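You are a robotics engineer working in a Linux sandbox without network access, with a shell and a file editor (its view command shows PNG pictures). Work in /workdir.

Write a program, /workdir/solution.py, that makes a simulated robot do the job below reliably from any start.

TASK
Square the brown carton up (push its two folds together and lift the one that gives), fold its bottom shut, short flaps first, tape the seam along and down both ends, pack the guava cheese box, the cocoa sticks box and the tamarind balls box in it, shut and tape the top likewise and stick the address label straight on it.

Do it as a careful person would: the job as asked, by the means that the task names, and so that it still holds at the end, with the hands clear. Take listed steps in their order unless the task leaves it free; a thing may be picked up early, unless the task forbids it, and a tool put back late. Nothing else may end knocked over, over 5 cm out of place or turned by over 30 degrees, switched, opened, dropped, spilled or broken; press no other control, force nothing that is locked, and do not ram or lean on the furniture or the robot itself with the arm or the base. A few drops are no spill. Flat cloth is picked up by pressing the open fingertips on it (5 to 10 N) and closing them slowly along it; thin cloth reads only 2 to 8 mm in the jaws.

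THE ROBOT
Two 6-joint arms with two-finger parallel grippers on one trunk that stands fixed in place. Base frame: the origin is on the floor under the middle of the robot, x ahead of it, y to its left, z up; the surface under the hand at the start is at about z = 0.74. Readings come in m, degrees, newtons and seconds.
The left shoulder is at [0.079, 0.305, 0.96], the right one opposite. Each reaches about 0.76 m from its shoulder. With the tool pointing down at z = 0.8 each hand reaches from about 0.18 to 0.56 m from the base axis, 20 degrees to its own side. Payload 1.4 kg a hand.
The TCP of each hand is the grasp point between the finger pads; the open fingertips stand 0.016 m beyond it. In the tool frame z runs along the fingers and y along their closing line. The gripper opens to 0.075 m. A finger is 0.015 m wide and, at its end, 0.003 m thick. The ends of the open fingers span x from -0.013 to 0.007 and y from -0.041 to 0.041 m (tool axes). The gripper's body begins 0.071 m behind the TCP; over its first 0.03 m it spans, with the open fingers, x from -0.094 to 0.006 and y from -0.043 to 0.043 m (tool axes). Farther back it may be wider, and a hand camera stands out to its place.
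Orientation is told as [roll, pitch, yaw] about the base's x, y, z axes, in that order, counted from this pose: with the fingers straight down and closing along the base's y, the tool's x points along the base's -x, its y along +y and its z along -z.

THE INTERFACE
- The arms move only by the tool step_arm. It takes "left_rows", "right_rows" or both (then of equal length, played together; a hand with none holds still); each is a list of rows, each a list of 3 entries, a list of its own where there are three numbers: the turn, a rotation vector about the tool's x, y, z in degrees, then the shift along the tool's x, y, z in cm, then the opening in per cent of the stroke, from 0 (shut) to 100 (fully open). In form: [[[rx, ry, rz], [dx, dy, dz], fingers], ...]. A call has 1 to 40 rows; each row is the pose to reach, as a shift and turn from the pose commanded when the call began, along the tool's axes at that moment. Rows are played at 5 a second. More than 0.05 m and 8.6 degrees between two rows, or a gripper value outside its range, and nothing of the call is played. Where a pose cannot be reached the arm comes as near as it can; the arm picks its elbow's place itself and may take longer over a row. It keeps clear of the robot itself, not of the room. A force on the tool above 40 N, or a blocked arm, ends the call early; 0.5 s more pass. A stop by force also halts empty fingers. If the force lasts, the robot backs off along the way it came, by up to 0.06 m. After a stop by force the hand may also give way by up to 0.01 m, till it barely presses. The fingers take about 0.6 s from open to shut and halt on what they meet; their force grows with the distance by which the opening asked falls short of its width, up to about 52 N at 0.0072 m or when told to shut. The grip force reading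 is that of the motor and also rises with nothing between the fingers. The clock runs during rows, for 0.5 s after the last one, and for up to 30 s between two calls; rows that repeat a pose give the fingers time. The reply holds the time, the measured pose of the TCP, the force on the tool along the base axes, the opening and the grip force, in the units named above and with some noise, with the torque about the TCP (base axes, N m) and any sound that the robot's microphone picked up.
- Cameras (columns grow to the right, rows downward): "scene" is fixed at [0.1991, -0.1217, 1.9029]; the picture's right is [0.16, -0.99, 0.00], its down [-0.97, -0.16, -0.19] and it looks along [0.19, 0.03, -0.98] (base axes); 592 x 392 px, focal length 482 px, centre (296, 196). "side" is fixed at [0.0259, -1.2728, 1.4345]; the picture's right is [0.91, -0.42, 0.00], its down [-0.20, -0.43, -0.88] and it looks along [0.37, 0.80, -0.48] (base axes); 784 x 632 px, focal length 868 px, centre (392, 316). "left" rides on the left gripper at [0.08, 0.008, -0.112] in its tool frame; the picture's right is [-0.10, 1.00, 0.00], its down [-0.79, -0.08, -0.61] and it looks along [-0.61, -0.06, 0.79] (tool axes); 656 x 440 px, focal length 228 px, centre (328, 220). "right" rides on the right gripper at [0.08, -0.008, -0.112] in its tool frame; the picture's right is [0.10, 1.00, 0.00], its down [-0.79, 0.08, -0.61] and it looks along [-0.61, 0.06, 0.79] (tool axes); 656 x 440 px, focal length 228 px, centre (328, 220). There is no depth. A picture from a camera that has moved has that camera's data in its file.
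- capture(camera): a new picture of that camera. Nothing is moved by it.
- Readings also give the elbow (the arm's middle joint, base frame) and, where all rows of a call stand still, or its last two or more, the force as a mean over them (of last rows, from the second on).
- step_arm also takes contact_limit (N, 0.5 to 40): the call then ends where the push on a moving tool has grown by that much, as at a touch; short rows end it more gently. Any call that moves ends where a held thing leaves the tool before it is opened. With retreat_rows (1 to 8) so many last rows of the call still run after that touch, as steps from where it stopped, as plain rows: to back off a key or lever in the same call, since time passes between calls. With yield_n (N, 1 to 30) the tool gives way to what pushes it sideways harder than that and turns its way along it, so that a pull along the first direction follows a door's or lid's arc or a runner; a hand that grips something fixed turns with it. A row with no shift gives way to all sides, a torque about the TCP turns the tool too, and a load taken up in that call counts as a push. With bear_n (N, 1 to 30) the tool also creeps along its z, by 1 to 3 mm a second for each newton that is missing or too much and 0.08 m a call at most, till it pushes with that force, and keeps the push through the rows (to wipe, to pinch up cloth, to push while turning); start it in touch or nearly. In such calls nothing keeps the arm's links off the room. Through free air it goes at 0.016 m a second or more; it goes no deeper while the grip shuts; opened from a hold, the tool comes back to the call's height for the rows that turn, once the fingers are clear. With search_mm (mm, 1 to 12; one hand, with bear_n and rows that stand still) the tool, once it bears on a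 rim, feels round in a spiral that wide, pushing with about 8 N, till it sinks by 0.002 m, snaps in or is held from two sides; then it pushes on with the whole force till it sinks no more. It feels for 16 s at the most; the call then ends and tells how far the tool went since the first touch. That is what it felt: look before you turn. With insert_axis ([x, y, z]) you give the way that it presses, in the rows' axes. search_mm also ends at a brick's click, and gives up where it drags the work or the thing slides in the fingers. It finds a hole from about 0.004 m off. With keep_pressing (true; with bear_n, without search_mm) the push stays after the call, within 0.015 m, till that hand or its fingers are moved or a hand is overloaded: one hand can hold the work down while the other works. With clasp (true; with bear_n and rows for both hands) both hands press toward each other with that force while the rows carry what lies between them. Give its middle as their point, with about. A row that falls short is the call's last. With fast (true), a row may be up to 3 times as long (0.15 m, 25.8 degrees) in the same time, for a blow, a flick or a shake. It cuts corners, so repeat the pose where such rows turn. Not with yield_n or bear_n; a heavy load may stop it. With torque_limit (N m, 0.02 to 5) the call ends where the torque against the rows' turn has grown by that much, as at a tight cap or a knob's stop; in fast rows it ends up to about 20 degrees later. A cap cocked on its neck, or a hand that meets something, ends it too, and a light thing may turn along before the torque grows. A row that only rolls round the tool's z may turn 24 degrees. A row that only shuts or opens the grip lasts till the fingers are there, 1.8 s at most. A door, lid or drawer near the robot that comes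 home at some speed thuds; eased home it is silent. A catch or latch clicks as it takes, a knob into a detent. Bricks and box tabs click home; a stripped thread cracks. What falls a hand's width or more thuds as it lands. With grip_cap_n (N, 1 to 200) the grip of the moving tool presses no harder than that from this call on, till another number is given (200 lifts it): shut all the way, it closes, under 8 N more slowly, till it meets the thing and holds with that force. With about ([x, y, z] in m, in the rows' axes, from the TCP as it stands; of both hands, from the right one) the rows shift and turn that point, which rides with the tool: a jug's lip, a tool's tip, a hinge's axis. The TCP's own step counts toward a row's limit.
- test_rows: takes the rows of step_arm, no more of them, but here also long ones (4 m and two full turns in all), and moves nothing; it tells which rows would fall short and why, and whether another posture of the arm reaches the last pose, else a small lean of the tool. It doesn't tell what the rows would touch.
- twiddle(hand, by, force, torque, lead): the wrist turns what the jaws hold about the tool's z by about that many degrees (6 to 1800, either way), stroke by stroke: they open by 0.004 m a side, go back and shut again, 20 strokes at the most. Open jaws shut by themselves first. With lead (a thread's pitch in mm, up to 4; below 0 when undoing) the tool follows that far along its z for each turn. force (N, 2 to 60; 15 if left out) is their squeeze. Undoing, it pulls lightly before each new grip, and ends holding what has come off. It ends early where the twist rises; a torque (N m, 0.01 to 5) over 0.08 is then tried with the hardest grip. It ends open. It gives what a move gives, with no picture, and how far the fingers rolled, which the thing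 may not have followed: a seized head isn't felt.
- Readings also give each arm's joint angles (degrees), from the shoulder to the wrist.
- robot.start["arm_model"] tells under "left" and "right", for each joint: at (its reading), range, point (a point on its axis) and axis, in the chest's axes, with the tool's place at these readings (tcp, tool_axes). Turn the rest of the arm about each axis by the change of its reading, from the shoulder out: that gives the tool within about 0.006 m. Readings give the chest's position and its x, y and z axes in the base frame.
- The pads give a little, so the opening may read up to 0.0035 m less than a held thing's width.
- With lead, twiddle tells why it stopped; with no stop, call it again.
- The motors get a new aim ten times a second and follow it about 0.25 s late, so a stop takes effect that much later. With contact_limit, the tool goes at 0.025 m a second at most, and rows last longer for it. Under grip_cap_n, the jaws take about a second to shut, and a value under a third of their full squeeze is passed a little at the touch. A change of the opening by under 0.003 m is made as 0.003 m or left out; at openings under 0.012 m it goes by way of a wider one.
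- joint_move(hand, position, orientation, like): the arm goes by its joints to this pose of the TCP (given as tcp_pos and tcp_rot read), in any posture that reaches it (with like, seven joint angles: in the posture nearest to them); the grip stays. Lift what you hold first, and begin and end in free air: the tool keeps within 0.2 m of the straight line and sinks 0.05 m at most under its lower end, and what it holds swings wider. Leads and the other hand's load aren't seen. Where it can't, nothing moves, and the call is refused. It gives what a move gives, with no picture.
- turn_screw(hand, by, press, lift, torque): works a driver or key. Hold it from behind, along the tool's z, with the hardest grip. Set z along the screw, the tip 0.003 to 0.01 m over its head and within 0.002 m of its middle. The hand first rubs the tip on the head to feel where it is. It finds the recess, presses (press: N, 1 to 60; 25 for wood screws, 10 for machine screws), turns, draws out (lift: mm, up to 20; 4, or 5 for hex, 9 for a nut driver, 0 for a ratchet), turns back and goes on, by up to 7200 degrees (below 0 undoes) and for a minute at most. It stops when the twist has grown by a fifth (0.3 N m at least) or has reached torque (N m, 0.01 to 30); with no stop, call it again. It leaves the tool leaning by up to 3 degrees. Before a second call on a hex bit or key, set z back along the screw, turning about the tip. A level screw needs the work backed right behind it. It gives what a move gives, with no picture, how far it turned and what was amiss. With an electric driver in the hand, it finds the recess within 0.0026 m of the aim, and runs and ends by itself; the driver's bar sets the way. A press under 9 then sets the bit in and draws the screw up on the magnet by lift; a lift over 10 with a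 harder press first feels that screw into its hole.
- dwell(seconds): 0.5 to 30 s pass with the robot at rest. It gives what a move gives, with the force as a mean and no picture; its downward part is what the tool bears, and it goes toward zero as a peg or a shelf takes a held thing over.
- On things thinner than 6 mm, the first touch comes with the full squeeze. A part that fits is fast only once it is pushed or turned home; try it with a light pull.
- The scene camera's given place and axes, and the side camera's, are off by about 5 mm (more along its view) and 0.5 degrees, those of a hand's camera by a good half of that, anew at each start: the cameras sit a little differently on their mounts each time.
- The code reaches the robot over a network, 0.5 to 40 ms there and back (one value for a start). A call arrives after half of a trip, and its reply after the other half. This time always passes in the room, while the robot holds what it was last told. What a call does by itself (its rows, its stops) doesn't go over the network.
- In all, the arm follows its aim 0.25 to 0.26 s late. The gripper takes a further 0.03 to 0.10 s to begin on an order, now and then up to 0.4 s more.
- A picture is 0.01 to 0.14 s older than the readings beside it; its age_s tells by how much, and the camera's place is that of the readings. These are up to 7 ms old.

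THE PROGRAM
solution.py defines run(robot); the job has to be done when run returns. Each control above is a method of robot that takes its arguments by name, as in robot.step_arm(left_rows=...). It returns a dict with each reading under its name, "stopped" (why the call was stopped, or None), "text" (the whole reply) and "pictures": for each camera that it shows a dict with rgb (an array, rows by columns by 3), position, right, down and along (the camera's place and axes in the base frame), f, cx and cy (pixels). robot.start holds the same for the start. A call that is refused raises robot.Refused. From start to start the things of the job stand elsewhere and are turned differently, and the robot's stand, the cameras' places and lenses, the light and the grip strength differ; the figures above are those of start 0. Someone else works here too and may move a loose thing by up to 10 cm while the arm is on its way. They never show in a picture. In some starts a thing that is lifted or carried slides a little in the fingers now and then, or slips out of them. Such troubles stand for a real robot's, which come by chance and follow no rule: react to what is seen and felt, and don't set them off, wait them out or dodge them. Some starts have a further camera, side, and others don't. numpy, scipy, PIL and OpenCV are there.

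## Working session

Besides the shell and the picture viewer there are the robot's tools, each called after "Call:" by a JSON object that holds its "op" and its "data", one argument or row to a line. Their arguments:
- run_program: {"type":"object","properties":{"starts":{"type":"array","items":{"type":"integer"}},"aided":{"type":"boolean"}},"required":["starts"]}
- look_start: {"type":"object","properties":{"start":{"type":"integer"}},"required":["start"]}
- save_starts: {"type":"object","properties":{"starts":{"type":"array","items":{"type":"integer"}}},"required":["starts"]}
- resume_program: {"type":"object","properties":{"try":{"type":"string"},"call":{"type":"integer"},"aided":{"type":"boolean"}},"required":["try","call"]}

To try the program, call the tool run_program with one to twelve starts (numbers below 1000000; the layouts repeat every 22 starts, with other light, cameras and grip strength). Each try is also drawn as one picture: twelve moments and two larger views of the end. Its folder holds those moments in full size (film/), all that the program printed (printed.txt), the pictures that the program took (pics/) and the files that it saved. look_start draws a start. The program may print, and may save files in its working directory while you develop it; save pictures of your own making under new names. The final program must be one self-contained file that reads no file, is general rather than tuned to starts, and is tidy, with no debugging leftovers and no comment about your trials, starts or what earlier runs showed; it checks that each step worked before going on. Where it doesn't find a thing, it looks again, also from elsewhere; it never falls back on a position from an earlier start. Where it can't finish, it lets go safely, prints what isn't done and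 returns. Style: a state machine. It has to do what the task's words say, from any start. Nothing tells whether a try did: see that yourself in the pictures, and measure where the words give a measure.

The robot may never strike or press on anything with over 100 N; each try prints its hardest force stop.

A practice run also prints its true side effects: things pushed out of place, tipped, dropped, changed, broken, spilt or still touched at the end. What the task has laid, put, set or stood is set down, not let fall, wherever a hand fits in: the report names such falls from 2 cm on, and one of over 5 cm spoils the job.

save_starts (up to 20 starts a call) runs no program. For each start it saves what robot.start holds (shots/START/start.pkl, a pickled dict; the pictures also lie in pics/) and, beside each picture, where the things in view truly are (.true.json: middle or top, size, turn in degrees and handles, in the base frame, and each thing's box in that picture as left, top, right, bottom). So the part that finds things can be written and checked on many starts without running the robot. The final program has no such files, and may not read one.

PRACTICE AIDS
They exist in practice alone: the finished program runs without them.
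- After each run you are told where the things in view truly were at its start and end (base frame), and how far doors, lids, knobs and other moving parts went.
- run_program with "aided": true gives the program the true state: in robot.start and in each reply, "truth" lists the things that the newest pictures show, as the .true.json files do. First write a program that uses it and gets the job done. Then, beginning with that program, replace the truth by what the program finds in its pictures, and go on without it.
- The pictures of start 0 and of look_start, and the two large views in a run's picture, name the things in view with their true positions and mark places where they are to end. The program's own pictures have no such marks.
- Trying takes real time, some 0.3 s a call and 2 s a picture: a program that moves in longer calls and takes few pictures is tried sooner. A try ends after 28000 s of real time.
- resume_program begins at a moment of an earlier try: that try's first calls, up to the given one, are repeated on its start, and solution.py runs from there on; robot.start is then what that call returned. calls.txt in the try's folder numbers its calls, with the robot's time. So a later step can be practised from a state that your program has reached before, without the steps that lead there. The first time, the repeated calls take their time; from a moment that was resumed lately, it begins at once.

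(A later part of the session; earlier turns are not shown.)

```bash
cd /workdir && ls && cat cfg.json && wc -l parts/*.py && cat parts/h_job.py
```

```text
D
G
L
M
R
__pycache__
body.py
build.py
cfg.json
crop.py
dev.py
dry.py
ed.py
exp.py
feas.py
harness.py
job.py
kin.py
lay
layout.py
map.py
mklay.py
mont.py
parts
pics
rig.py
runs
shots
solution.py
start0
syn
tmp
vis.py
{"resume": "/workdir/runs/080_start0/st/210.pkl", "state": "fold the bottom shut", "stop": "look", "exp": "", "step": {"crease": 8}, "cams": ["side"]}  168 parts/a_geometry.py
  147 parts/b_arm.py
  198 parts/c_things.py
  250 parts/d_vision.py
  121 parts/e_world.py
  206 parts/f_rig.py
  236 parts/g_skills.py
  412 parts/h_job.py
 1738 total
# ------------------------------------------------------------------------------ the job

class Job(Skills):
    """The states of the job. Each looks at how things stand, and does what is left to do."""

    def __init__(self, robot):
        super().__init__(robot)
        self.bench = self.squaring_place = None
        self.turning_spot = self.zones = self.gun_home = None

    # -------------------------------------------------------------------------- getting ready

    def survey(self):
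        """Find all things, and calibrate the arms and the cameras on them."""
        rig, world = self.rig, self.world
        self.park(*rig.arms)
        views = [rig.look(rig.scene)]
        world.find_table(views)
        for thing in world.things:
            world.locate(thing, views)
        for arm in rig.arms:
            for pose in self.survey_poses(arm):
                rig.travel(arm, pose)
                views.append(rig.look(arm))
            self.park(arm)
        fingers = [fingertip_term([view for view in views if view.owner is arm]) for arm in rig.arms]
        if self.carton.on_table or world.locate(self.carton, views):
            world.calibrate(views, [self.carton], (30, 20, 12, 8, 5), fingers)
        missing = [thing for thing in world.things if not world.locate(thing, views)]
        if missing or not world.locate_label(views):
            raise Trouble(f'the {(missing + [self.label])[0].name} is not to be seen')
        world.orient_flat_carton(views)
        world.calibrate(views, world.things + [self.label], (6, 4, 3, 2, 2), fingers)
        world.find_table(views)
        for arm in rig.arms:
            arm.goal = arm.pose
        self.gun_home = self.gun.pose

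    def survey_poses(self, arm, count=10):
        """Poses well above the table, in postures that differ as much as they can."""
        random, obstacles = np.random.default_rng(), self.world.obstacles(floor=TABLE + 0.08)
        sights = [self.carton, self.carton, self.gun if arm is self.right else self.world.feeder]
        targets = [thing.pose.p for thing in sights if thing.on_table] or [BEST_BENCH]
        poses = (viewpoint(random.choice(targets), aim(*random.uniform((-110, 15, -150), (110, 90, 150))),
                           random.uniform(0.25, 0.42)) for _ in range(4000))
        poses = list(itertools.islice((pose for pose in poses if self.rig.ease(arm, [pose], obstacles) > 25), 60))
        q = np.array([arm.joints(pose) for pose in [arm.goal] + poses])
        distances, chosen, tour = norm(q[:, None] - q), [0], [0]
        for _ in range(count):
            chosen.append(distances[chosen].min(0).argmax())
        while set(chosen) - set(tour):
            tour.append(min(set(chosen) - set(tour), key=lambda k: distances[tour[-1], k]))
        return [poses[k - 1] for k in tour[1:]]

    def lay_out(self):
        """Choose where to square the carton and where to work on it, clear of what has to stay."""
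        rig, world, carton = self.rig, self.world, self.carton
        standing = world.obstacles([carton, self.gun, *world.boxes], floor=TABLE - 0.1)
        box = lattice((-0.11, -0.135, 0), (0.11, 0.135, 0.15))

        def places(turns):
            options = itertools.product(grid(BEST_BENCH - (0.03, 0.04, 0), 0.09, 0.12, 0.01), turns)
            options = sorted(options, key=lambda option: norm(np.r_[option[0] - BEST_BENCH, option[1] / 200]))
            return (Pose(spot, rz(BENCH_YAW + turn)) for spot, turn in options)

        def room(place, points):
            return min(1000 * standing.gap(placed(place, points)) - 12, 1000 * world.depth_on_top(place.p) - 90)

        def squaring_ease(place):
            return least(lambda: room(place, lattice((-0.2, -0.125, 0), (0.25, 0.125, 0.07))),
                         lambda: rig.ease(self.left, [place @ FOLD_STOP], standing, 0),
                         lambda: rig.ease(self.right, [place @ fold_grip(a) for a in (2, 70, 140)], standing, 0))

        self.bench = choose(places([0]), lambda place: room(place, box), 'find room to work')
        self.squaring_place = choose(places([0, -8, 8, -16]), squaring_ease, 'find room to square the carton')
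        goal = self.flat_goal.p
        self.turning_spot = choose(
            by_distance(grid(goal, 0.14, 0.14, 0.02), goal),
            lambda spot: min(min(1000 * standing.gap(placed(pose, FLAT_SHEET)), 1000 * world.depth_on_top(pose.p) - 60)
                             for pose in self.sliding_path(spot)[1:]), 'turn the flat carton', 25)
        self.zones = [self.bench @ block((-0.2, -0.16, 0), (0.25, 0.16, 0.2)),
                      self.squaring_place @ block((-0.18, -0.15, 0), (0.35, 0.15, 0.2))]

    @property
    def flat_goal(self):
        return self.squaring_place @ Pose((Carton.WIDTH / 2, 0, 0))

    def sliding_path(self, spot):
        """The flat carton's poses on its way: to a spot, round on it, and on to its goal."""
        start, goal = self.carton.pose, self.flat_goal
        corners = [start, Pose(spot, start.R), Pose(spot, goal.R), goal]
        if norm(start.turn_to(goal)) < 10:
            corners = [start, goal]
        return [start] + [a.toward(b, share) for a, b in zip(corners, corners[1:]) for share in np.linspace(0.2, 1, 5)]

    def make_room(self):
        """Move the boxes out of the carton's way, and the gun to where it can be taken up."""
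        rig, gun = self.rig, self.gun
        zones = self.zones + [pose @ block((-0.21, -0.155, 0), (0.21, 0.155, 0.1))
                              for pose in self.sliding_path(self.turning_spot)[1:]]
        for box in sorted(self.world.boxes, key=lambda box: box.x[0]):
            if Solids(zones).gap(placed(box.pose, box.balls)) < -0.008:
                spots = by_distance(grid((0.35, 0.15), 0.2, 0.3, 0.02), HANDOVER)
                self.carry_box(box, itertools.islice(self.free_places(box, zones, spots, range(-90, 270, 30)), 200))
        obstacles = self.world.obstacles(but=[gun])

        def takeable(place):
            return rig.ease(self.right, [(place @ gun.GRIP).raised(height) for height in (0, HOVER)], obstacles, GUN_JAWS)

        if takeable(gun.pose) < 4 or Solids(zones).gap(placed(gun.pose, gun.balls)) < -0.008:
            places = self.free_places(gun, zones, grid(gun.x, 0.1, 0.12, 0.02), gun.x[2] + np.arange(0, 66, 5), 0.015)
            places = sorted(places, key=lambda place: norm(np.r_[place.p - gun.pose.p, gun.pose.turn_to(place) / 600]))
            self.slide_gun(itertools.islice((place for place in places if takeable(place) > 9), 20))
            raise Moved('the tape gun has been moved')

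    def slide_carton(self):
        """Slide and turn the flat carton, stroke by stroke, to where it is to be squared."""
        for _ in range(16):
            turn = self.carton.pose.turn_to(self.flat_goal)[2]
            spot, tolerance = (self.turning_spot, 0.04) if abs(turn) > 6 else (self.flat_goal.p, 0.012)
            if norm(self.carton.pose.p - spot) > tolerance:
                self.drag(spot)
            elif abs(turn) > 6:
                self.nudge(turn)
            else:
                return
        raise Trouble('the flat carton does not come to its place')

    def drag(self, spot):
        """Drag the flat carton under two fingertips to a spot."""
        rig, carton, arm = self.rig, self.carton, self.right
        obstacles = self.world.obstacles(but=[carton])

        def way(shift):
            return [arm.upright(place + (shift, 0, 0.009)) for place in (carton.pose.p, spot)]

        shift = choose((0, -0.03, -0.06, -0.09), lambda shift: rig.ease(arm, way(shift), obstacles), 'drag the carton')
        self.park(self.left)
        self.approach(carton, {arm: way(shift)[0].raised(HOVER)}, FULL_OPENING)
        first, last = way(shift)
        self.close_in({arm: [first.raised(0.015), first]}, 0.03)
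        rig.shove(arm, last, 6)
        rig.move(arm, last, last.raised(HOVER))
        carton.x[:2] = spot[:2]
        self.find(carton, arm)

    def nudge(self, turn):
        """Turn the flat carton by a part of an angle, pushing at its edge next to a corner."""
        rig, carton = self.rig, self.carton
        obstacles, standing = (self.world.obstacles([carton], floor) for floor in (TABLE - 0.01, TABLE - 0.1))

        def stroke(arm, point, inward, angle):
            pivot = Pose(np.cross(UP, inward) * 0.11 ** 2 / np.cross(point, inward)[2])
            places = [carton.pose @ pivot.turned(rz(share * angle)) @ pivot.inverse() for share in np.linspace(0, 1, 5)]
            tips = [places[0] @ (point - 0.028 * inward)] + [place @ (point - 0.002 * inward) for place in places]
            return places, [arm.upright(tip + 0.002 * UP) for tip in tips]

        def ease(option):
            places, way = stroke(*option)
            return min(rig.ease(option[0], way + [way[0].raised(HOVER), way[-1].raised(HOVER)], obstacles, 0),
                       1000 * self.world.depth_on_top(places[-1].p) - 50,
                       *[1000 * standing.gap(placed(place, FLAT_SHEET)) for place in places[1:]])

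        sense = np.sign(turn)
        pushes = [(arm, end * np.array(point), end * np.array(inward)) for arm in rig.arms[::-1] for end in (1, -1)
                  for point, inward in (((0.145, -0.122 * sense, 0), (0, sense, 0)), ((0.177, 0.095 * sense, 0), (-1, 0, 0)))]
        pushes.sort(key=lambda push: norm(stroke(*push, 20 * sense)[0][-1].p - self.turning_spot))
        option = choose([(*push, sense * min(abs(turn), most)) for most in (35, 20, 10) for push in pushes],
                        ease, 'turn the flat carton', 12)
        arm = option[0]
        self.park(rig.other(arm))
        self.approach(carton, {arm: stroke(*option)[1][0].raised(HOVER)}, 0)
        places, way = stroke(*option)
        self.close_in({arm: [way[0].raised(0.012)] + way})
        rig.move(arm, way[-1].raised(HOVER))
        carton.put(places[-1])
        self.find(carton, arm)

    # -------------------------------------------------------------------------- the carton

    def square(self):
        """Open the carton, and bend it as far past square as it then springs back."""
        for height in (0.0035, 0.0015, 0.0055, 0) * 2:
            if self.carton.corner > 84.5:
                return
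            self.push_folds(height)
            self.measure_corner()
        raise Trouble('the carton does not stay square')

    def push_folds(self, height, bend=145):
        """Push the two folds together, lift the one that gives and swing it over to an angle.

        The flat carton gives only to a push between its two layers, at this height over the table.
        """
        rig, carton, left, right = self.rig, self.carton, self.left, self.right
        start, inset = carton.corner, 0.008 * (carton.corner > 55)

        def fold(corner):
            return carton.base @ fold_grip(corner).moved((-inset, 0, height))

        def pushed(corner):
            push, down = (np.interp(corner, FOLD_FORCES[0], forces) for forces in FOLD_FORCES[1:])
            return {left: stop.pressing(0.9 * push * outward - 6 * UP),
                    right: fold(corner).pressing(-push * outward - down * UP)}

        def swing(first, last, arms=rig.arms):
            rig.move_together({arm: [pushed(corner)[arm] for corner in np.linspace(first, last, 8)] for arm in arms}, 0.04)
            return norm(left.pose @ TIP - right.pose @ TIP)

        self.approach(carton, {left: (carton.base @ FOLD_STOP).raised(0.05), right: fold(start).backed(0.06)}, 0)
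        stop, outward = carton.base @ FOLD_STOP, carton.base.R[:, 0]
        self.touch_down(left, stop)
        if start < 6:
            height += self.touch_down(right, fold(2).moved(0.014 * outward - height * UP))
            rig.move(right, fold(2).moved(0.014 * outward), fold(2), speed=0.03)
            if swing(2, 2) - swing(2, 45) < 0.012:
                swing(45, 2)
                rig.move_together({left: [stop, stop.backed(0.05)], right: [fold(2), fold(2).backed(0.05)]})
                return
            start = 45
        else:
            self.close_in({right: [fold(start).backed(0.015), fold(start)]})
        swing(start, 94)
        rig.move(left, stop, stop.backed(0.01), stop.moved(0.06 * UP - 0.15 * outward))
        swing(94, bend, [right])
        rig.move(right, *[fold(corner).pressing(-down * UP) for corner, down in np.linspace((bend, 4), (92, 0), 6)],
                 fold(88).backed(0.06), speed=0.06)
        carton.shear(88)

    def measure_corner(self):
        """See at what angle the walls of the lying carton have come to rest."""
        rig, carton = self.rig, self.carton
        for arm in rig.arms:
            self.face(arm, carton.base.p + 0.07 * UP)
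        evidence = self.world.evidence(carton, [rig.look(owner) for owner in (rig.scene, *rig.arms)])

        def fits(corner):
            carton.shear(corner)
            return agreement(evidence, carton.pose @ inner_points(carton, 300)[None]).mean()

        carton.shear(max(range(2, 110, 3), key=fits))
        self.world.fit_shape(self.find(carton, *rig.arms))

    def carry(self, beds, places):
        """Carry the carton by a flap to one of these places, to lie on one of these walls or to stand."""
        rig, carton = self.rig, self.carton
        plan = self.plan_haul(carton, beds, places)[0]
        if not plan:
            raise Trouble('there is no way to carry the carton')
        place, lift, haul = plan
        arm, after, body = haul.arm, haul.pinch.carton.at(place), carton.middle.inverse() @ haul.start
        self.park(rig.other(arm))
        self.approach(carton, {arm: haul.way_in()[0]}, Pinch.JAWS)
        haul.start = carton.middle @ body
        self.close_in({arm: haul.way_in()[1:]})
        rig.grip(arm, 0)
        if arm.opening < 0.001:
            raise Trouble(f'the {arm.name} hand missed the flap')
        rig.move(arm, *[frame @ haul.pinch.pose for frame in haul.flight(after.middle, lift)])
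        down, clear = haul.way_out(after.middle)
        rig.move(arm, down, speed=0.04)
        rig.grip(arm, Pinch.JAWS)
        rig.move(arm, clear)
        carton.x, carton.bed = after.x, after.bed
        if carton.bed is None:
            carton.name_sides(BENCH_YAW)
        self.look_over()

    def centre(self):
        """Set the standing carton on the bench, unless it stands there."""
        carton, bench = self.carton, self.bench
        if norm(carton.pose.p - bench.p) > 0.012 or norm(carton.pose.turn_to(bench)) > 3:
            self.carry([None], [bench, bench.turned(rz(180))])

    def tumble(self, *beds):
        """Give the carton a quarter turn, on to one of these walls or to stand."""
        turns = sorted(range(0, 360, 15), key=lambda turn: abs(nearest(turn, 0)))
        self.carry(beds, [self.bench @ Pose((0, -back, 0), rz(turn)) for back in (0, 0.03, 0.06) for turn in turns])

    def push_into_reach(self):
        """Push the lying carton away along an arc, till a hand has room to take its upper flap."""
        rig, carton, arm = self.rig, self.carton, self.right
        obstacles = self.world.obstacles([carton], TABLE - 0.1)

        def places(length, radius):
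            pivot = Pose((radius, 0, 0))
            return [carton.pose @ pivot.turned(rz(-math.degrees(arc / radius))) @ pivot.inverse()
                    for arc in np.linspace(0, length, 5)]

        def way(length, radius):
            fingers = tip_at((-0.1 ** 2 / radius, -0.135, 0.132), aim(90, 88))
            return [carton.pose @ fingers.moved((0, -0.02, 0))] + [place @ fingers for place in places(length, radius)]

        def ease(arc):
            return least(lambda: min(1000 * obstacles.gap(placed(place, carton.balls)) for place in places(*arc)[2:]) - 5,
                         lambda: rig.ease(arm, way(*arc), obstacles),
                         lambda: self.plan_haul(carton.at(places(*arc)[-2]), [None], [self.bench])[1])

        arc = choose(itertools.product((0.02, 0.035, 0.05, 0.07, 0.1), (0.2, 0.13, 0.4, 2)), ease, 'get at the carton', 5)
        self.park(self.left)
        self.approach(carton, {arm: way(*arc)[0].raised(0.035)}, FULL_OPENING)
        poses = way(*arc)
        self.close_in({arm: poses + [poses[-2].raised(0.03)]})
        carton.put(places(*arc)[-1])
        self.look_over()

    def stand_up(self):
        carton = self.carton
        if carton.bed == carton.FRONT and self.plan_haul(carton, [None], [self.bench])[1] < 2:
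            self.push_into_reach()
            raise Moved('the carton has been pushed into reach')
        if carton.bed is not None:
            self.tumble(None)
        self.centre()

    # -------------------------------------------------------------------------- the flaps

    def fold_flaps(self):
        """Fold the short flaps in, and the long ones over them till they hold them down."""
        self.centre()
        self.fold_short_flaps()
        self.crease(Carton.BACK)
        self.crease(Carton.FRONT)
        self.look_over()

    def fold_short_flaps(self):
        """Push both short flaps in at once, and lay the right hand's slanted edge across both."""
        rig, carton, left, right = self.rig, self.carton, self.left, self.right

        def push(arm, angle):
            flap = carton.flap(1 - arm.side, angle)
            axes = carton.pose.R @ (aim(10, 36) if arm is left else aim(180, 52, 180))
            pose = tip_at(flap @ (-0.006, 0, 0.052), axes)
            return pose.pressing(np.interp(angle, (0, 10, 100), (0, 2, 4.5)) * flap.R[:, 0])

        self.approach(carton, {arm: push(arm, -35) for arm in rig.arms}, 0)
        self.close_in({arm: [push(arm, angle) for angle in (-15, 0, 10, 24)] for arm in rig.arms}, 0.015)
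        rig.move_together({arm: [push(arm, angle) for angle in np.linspace(32, 94 - 4 * arm.side, 8)] for arm in rig.arms}, 0.04)
        across = tip_at(carton.rim @ (-0.05, -0.021, 0.001), right.goal.R)
        rig.move(right, right.goal.raised(0.04), across.raised(0.06), across.raised(0.04), across.pressing(-4 * UP, SLANT), speed=0.07)
        rig.move_together({left: [push(left, 70)], right: [across.pressing(-9 * UP, (TIP + SLANT) / 2)]}, 0.04)
        rig.move(left, left.goal.backed(0.07))
        carton.upper[::2] = 88

    def crease(self, k):
        """Fold a long flap flat, and let it spring back.

        A push would only slide the carton, so the left hand takes the flap by its end and turns it
        halfway. Then it opens, and the outer finger bears down for the rest.
        """
        rig, carton, left, right = self.rig, self.carton, self.left, self.right
        obstacles, side = self.world.obstacles(but=[carton]), k - 2

        def hold(dip, angle, roll=None, jaws=carton.CARD):
            axes = carton.flap(k, angle if roll is None else roll).R @ rx(180 + side * (90 - dip)) @ rz(90 * side)
            return tip_at(carton.flap(k, angle) @ (-0.002, -0.08 * side, 0.047), axes, (0.007, side * jaws / 2, 0.016))

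        def bearing(angle, *rest):
            pose, (force, lever) = hold(dip, angle, *rest), (np.interp(angle, CREASE[0], row) for row in CREASE[1:])
            return pose.pressing(-force * UP, pose.inverse() @ carton.flap(k, 90) @ (0, -0.07 * side, lever))

        start = carton.upper[k]
        dip = choose((25, 32, 18, 38), lambda dip: rig.ease(left, [hold(dip, a) for a in np.linspace(start, 48, 5)]
                                                            + [hold(dip, 90, 10, FLAP_JAWS)], obstacles, FLAP_JAWS), 'take a flap')
        rig.travel(left, hold(dip, start).backed(0.055), FLAP_JAWS)
        self.find(carton, left)
        self.close_in({left: [hold(dip, start).backed(0.038), hold(dip, start)]})
        rig.grip(left, 0)
        if left.opening < 0.001:
            raise Trouble('the left hand missed the flap')
        rig.move(left, *map(bearing, np.linspace(start, 38, 8)), speed=0.04)
        if right.goal.wrench.any():
            rig.move(right, right.goal.raised(0.02), right.goal.raised(0.1))
            self.park(right)
        rig.move(left, bearing(48), speed=0.04)
        left.jaws = carton.CARD
        rig.move(left, bearing(52, 48, FLAP_JAWS / 2), bearing(58, 40, FLAP_JAWS), speed=0.02, jaws=FLAP_JAWS)
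        rig.move(left, *[bearing(angle, roll, FLAP_JAWS) for angle, roll in np.linspace((64, 32), (91, 10), 4)], speed=0.04)
        rig.move(left, *[hold(dip, angle, 10, FLAP_JAWS) for angle in (70, 50)], hold(dip, 45, 10, FLAP_JAWS).backed(0.06))
        carton.upper[k] = 43

    def look_over(self):
        for arm in self.rig.arms:
            self.face(arm, self.carton.rim.p)
        self.world.fit_shape(self.find(self.carton, *self.rig.arms))


BEST_BENCH = np.array([0.425, -0.11, TABLE])
BENCH_YAW = -94
SLANT = np.array([-0.094, 0, -0.05])
FLAP_JAWS = 0.04
CREASE = ((0, 10, 48, 90), (0, 1.5, 7.5, 10.5), (0.07, 0.07, 0.037, 0.047))
HANDOVER = np.array([0.33, 0.06, TABLE])
FLAT_SHEET = lattice((-0.178, -0.122, 0), (0.178, 0.122, 0))
FOLD_STOP = tip_at((-Carton.LENGTH / 2 - 0.007, 0, 0.0015), aim(0, 55, -90))
FOLD_FORCES = ((2, 15, 30, 45, 65, 94, 115, 140), (15, 15, 12, 8, 6, 3.5, 0.5, 0), (0, 1, 2, 3, 5, 10, 9, 6))


def fold_grip(corner):
    """The pose that pushes at the free fold, in the frame of the wall on the table."""
    c, s = cos_sin(corner)
    return tip_at((Carton.LENGTH / 2 + Carton.WIDTH * c, 0, Carton.WIDTH * s - 0.0034), aim(180, 45, 90))


STATES = [('survey the table', Job.survey),
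          ('lay out the work', Job.lay_out),
          ('make room', Job.make_room),
          ('slide the flat carton into reach', Job.slide_carton),
          ('square the carton up', Job.square),
          ('stand it on its top', Job.stand_up),
          ('fold the bottom shut', Job.fold_flaps),
          ('look', Job.look_over)]
```

Call:
{"op": "resume_program", "data": {
  "try": "080_start0",
  "call": 210,
  "aided": true
}}

```text
start 0: the program ran to its end; ended at 403 s after 59 calls; force stops 0; side effects: none; picture: runs/085_start0/film.png
truly, at the start (base frame, m): brown carton middle [0.417, -0.239, 0.742], turned -63.0 degrees; guava cheese box middle [0.467, -0.025, 0.756], turned -93.0 degrees; brown carton inside top [0.377, -0.259, 0.813], turned -63.0 degrees; cocoa sticks box middle [0.634, -0.162, 0.758], turned -8.0 degrees; tamarind balls box middle [0.324, -0.055, 0.759], turned 12.0 degrees; address label middle [0.603, 0.012, 0.815], turned -104.0 degrees; brown carton left bottom flap middle [0.327, -0.245, 0.748], turned to 0.0 degrees (shut 90.0, open 0.0); brown carton front bottom flap middle [0.34, -0.278, 0.742], turned to 0.0 degrees (shut 90.0, open 0.0); brown carton left wall middle [0.401, -0.207, 0.748], turned to 2.0 degrees (shut 90.0, open 0.0); brown carton back bottom flap middle [0.405, -0.403, 0.751], turned to 0.0 degrees (shut 90.0, open 0.0); brown carton right bottom flap middle [0.424, -0.432, 0.744], turned to -0.0 degrees (shut 90.0, open 0.0); brown carton back wall middle [0.481, -0.363, 0.751], turned to 178.0 degrees (shut 90.0, open 0.0); brown carton left top flap middle [0.474, -0.17, 0.748], turned to 0.0 degrees (shut 90.0, open 0.0); brown carton front top flap middle [0.493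, -0.199, 0.742], turned to 0.0 degrees (shut 90.0, open 0.0); brown carton back top flap middle [0.558, -0.323, 0.751], turned to 0.0 degrees (shut 90.0, open 0.0); brown carton right top flap middle [0.571, -0.356, 0.744], turned to -0.0 degrees (shut 90.0, open 0.0)
truly, at the end (base frame, m): brown carton middle [0.361, -0.14, 0.861], turned -97.0 degrees; guava cheese box middle [0.513, 0.13, 0.756], turned -90.0 degrees; brown carton inside top [0.432, -0.149, 0.906], turned -97.0 degrees; cocoa sticks box middle [0.634, -0.162, 0.758], turned -8.0 degrees; tamarind balls box middle [0.333, 0.127, 0.759], turned -91.0 degrees; address label middle [0.603, 0.012, 0.815], turned -104.0 degrees; brown carton front bottom flap middle [0.366, -0.141, 0.947], turned to 8.4 degrees (shut 90.0, open 0.0); brown carton right bottom flap middle [0.423, -0.219, 0.916], turned to 77.2 degrees (shut 90.0, open 0.0); brown carton left bottom flap middle [0.442, -0.077, 0.912], turned to 83.5 degrees (shut 90.0, open 0.0); brown carton right wall middle [0.42, -0.254, 0.861], turned to 91.0 degrees (shut 90.0, open 0.0); brown carton back bottom flap middle [0.493, -0.154, 0.946], turned to 18.0 degrees (shut 90.0, open 0.0); brown carton left wall middle [0.445, -0.042, 0.861], turned to 91.0 degrees (shut 90.0, open 0.0); brown carton back wall middle [0.504, -0.155, 0.861], turned to 89.0 degrees (shut 90.0, open 0.0); brown carton right top flap middle [0.419, -0.253, 0.779], turned to 0.4 degrees (shut 90.0, open 0.0); brown carton front top flap middle [0.36, -0.14, 0.775], turned to -0.7 degrees (shut 90.0, open 0.0); brown carton left top flap middle [0.445, -0.041, 0.779], turned to -1.3 degrees (shut 90.0, open 0.0)
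truly, parts that move: brown carton left bottom flap turns from 90 (shut) to 0 (open) degrees: 0 at the start, 0 to 113.5 on the way, 83.5 at the end; brown carton front bottom flap turns from 90 (shut) to 0 (open) degrees: 0 at the start, -0.9 to 24.2 on the way, 8.4 at the end; brown carton left wall turns from 90 (shut) to 0 (open) degrees: 2 at the start, 2 to 91 on the way, 91 at the end; brown carton back bottom flap turns from 90 (shut) to 0 (open) degrees: 0 at the start, 0 to 48.2 on the way, 18 at the end; brown carton right bottom flap turns from 90 (shut) to 0 (open) degrees: -0 at the start, -0 to 98.2 on the way, 77.2 at the end; brown carton back wall turns from 90 (shut) to 0 (open) degrees: 178 at the start, 89 to 178 on the way, 89 at the end; brown carton left top flap turns from 90 (shut) to 0 (open) degrees: 0 at the start, -3.3 to 0.1 on the way, -1.3 at the end; brown carton front top flap turns from 90 (shut) to 0 (open) degrees: 0 at the start, -3.8 to 6.1 on the way, -0.7 at the end
```

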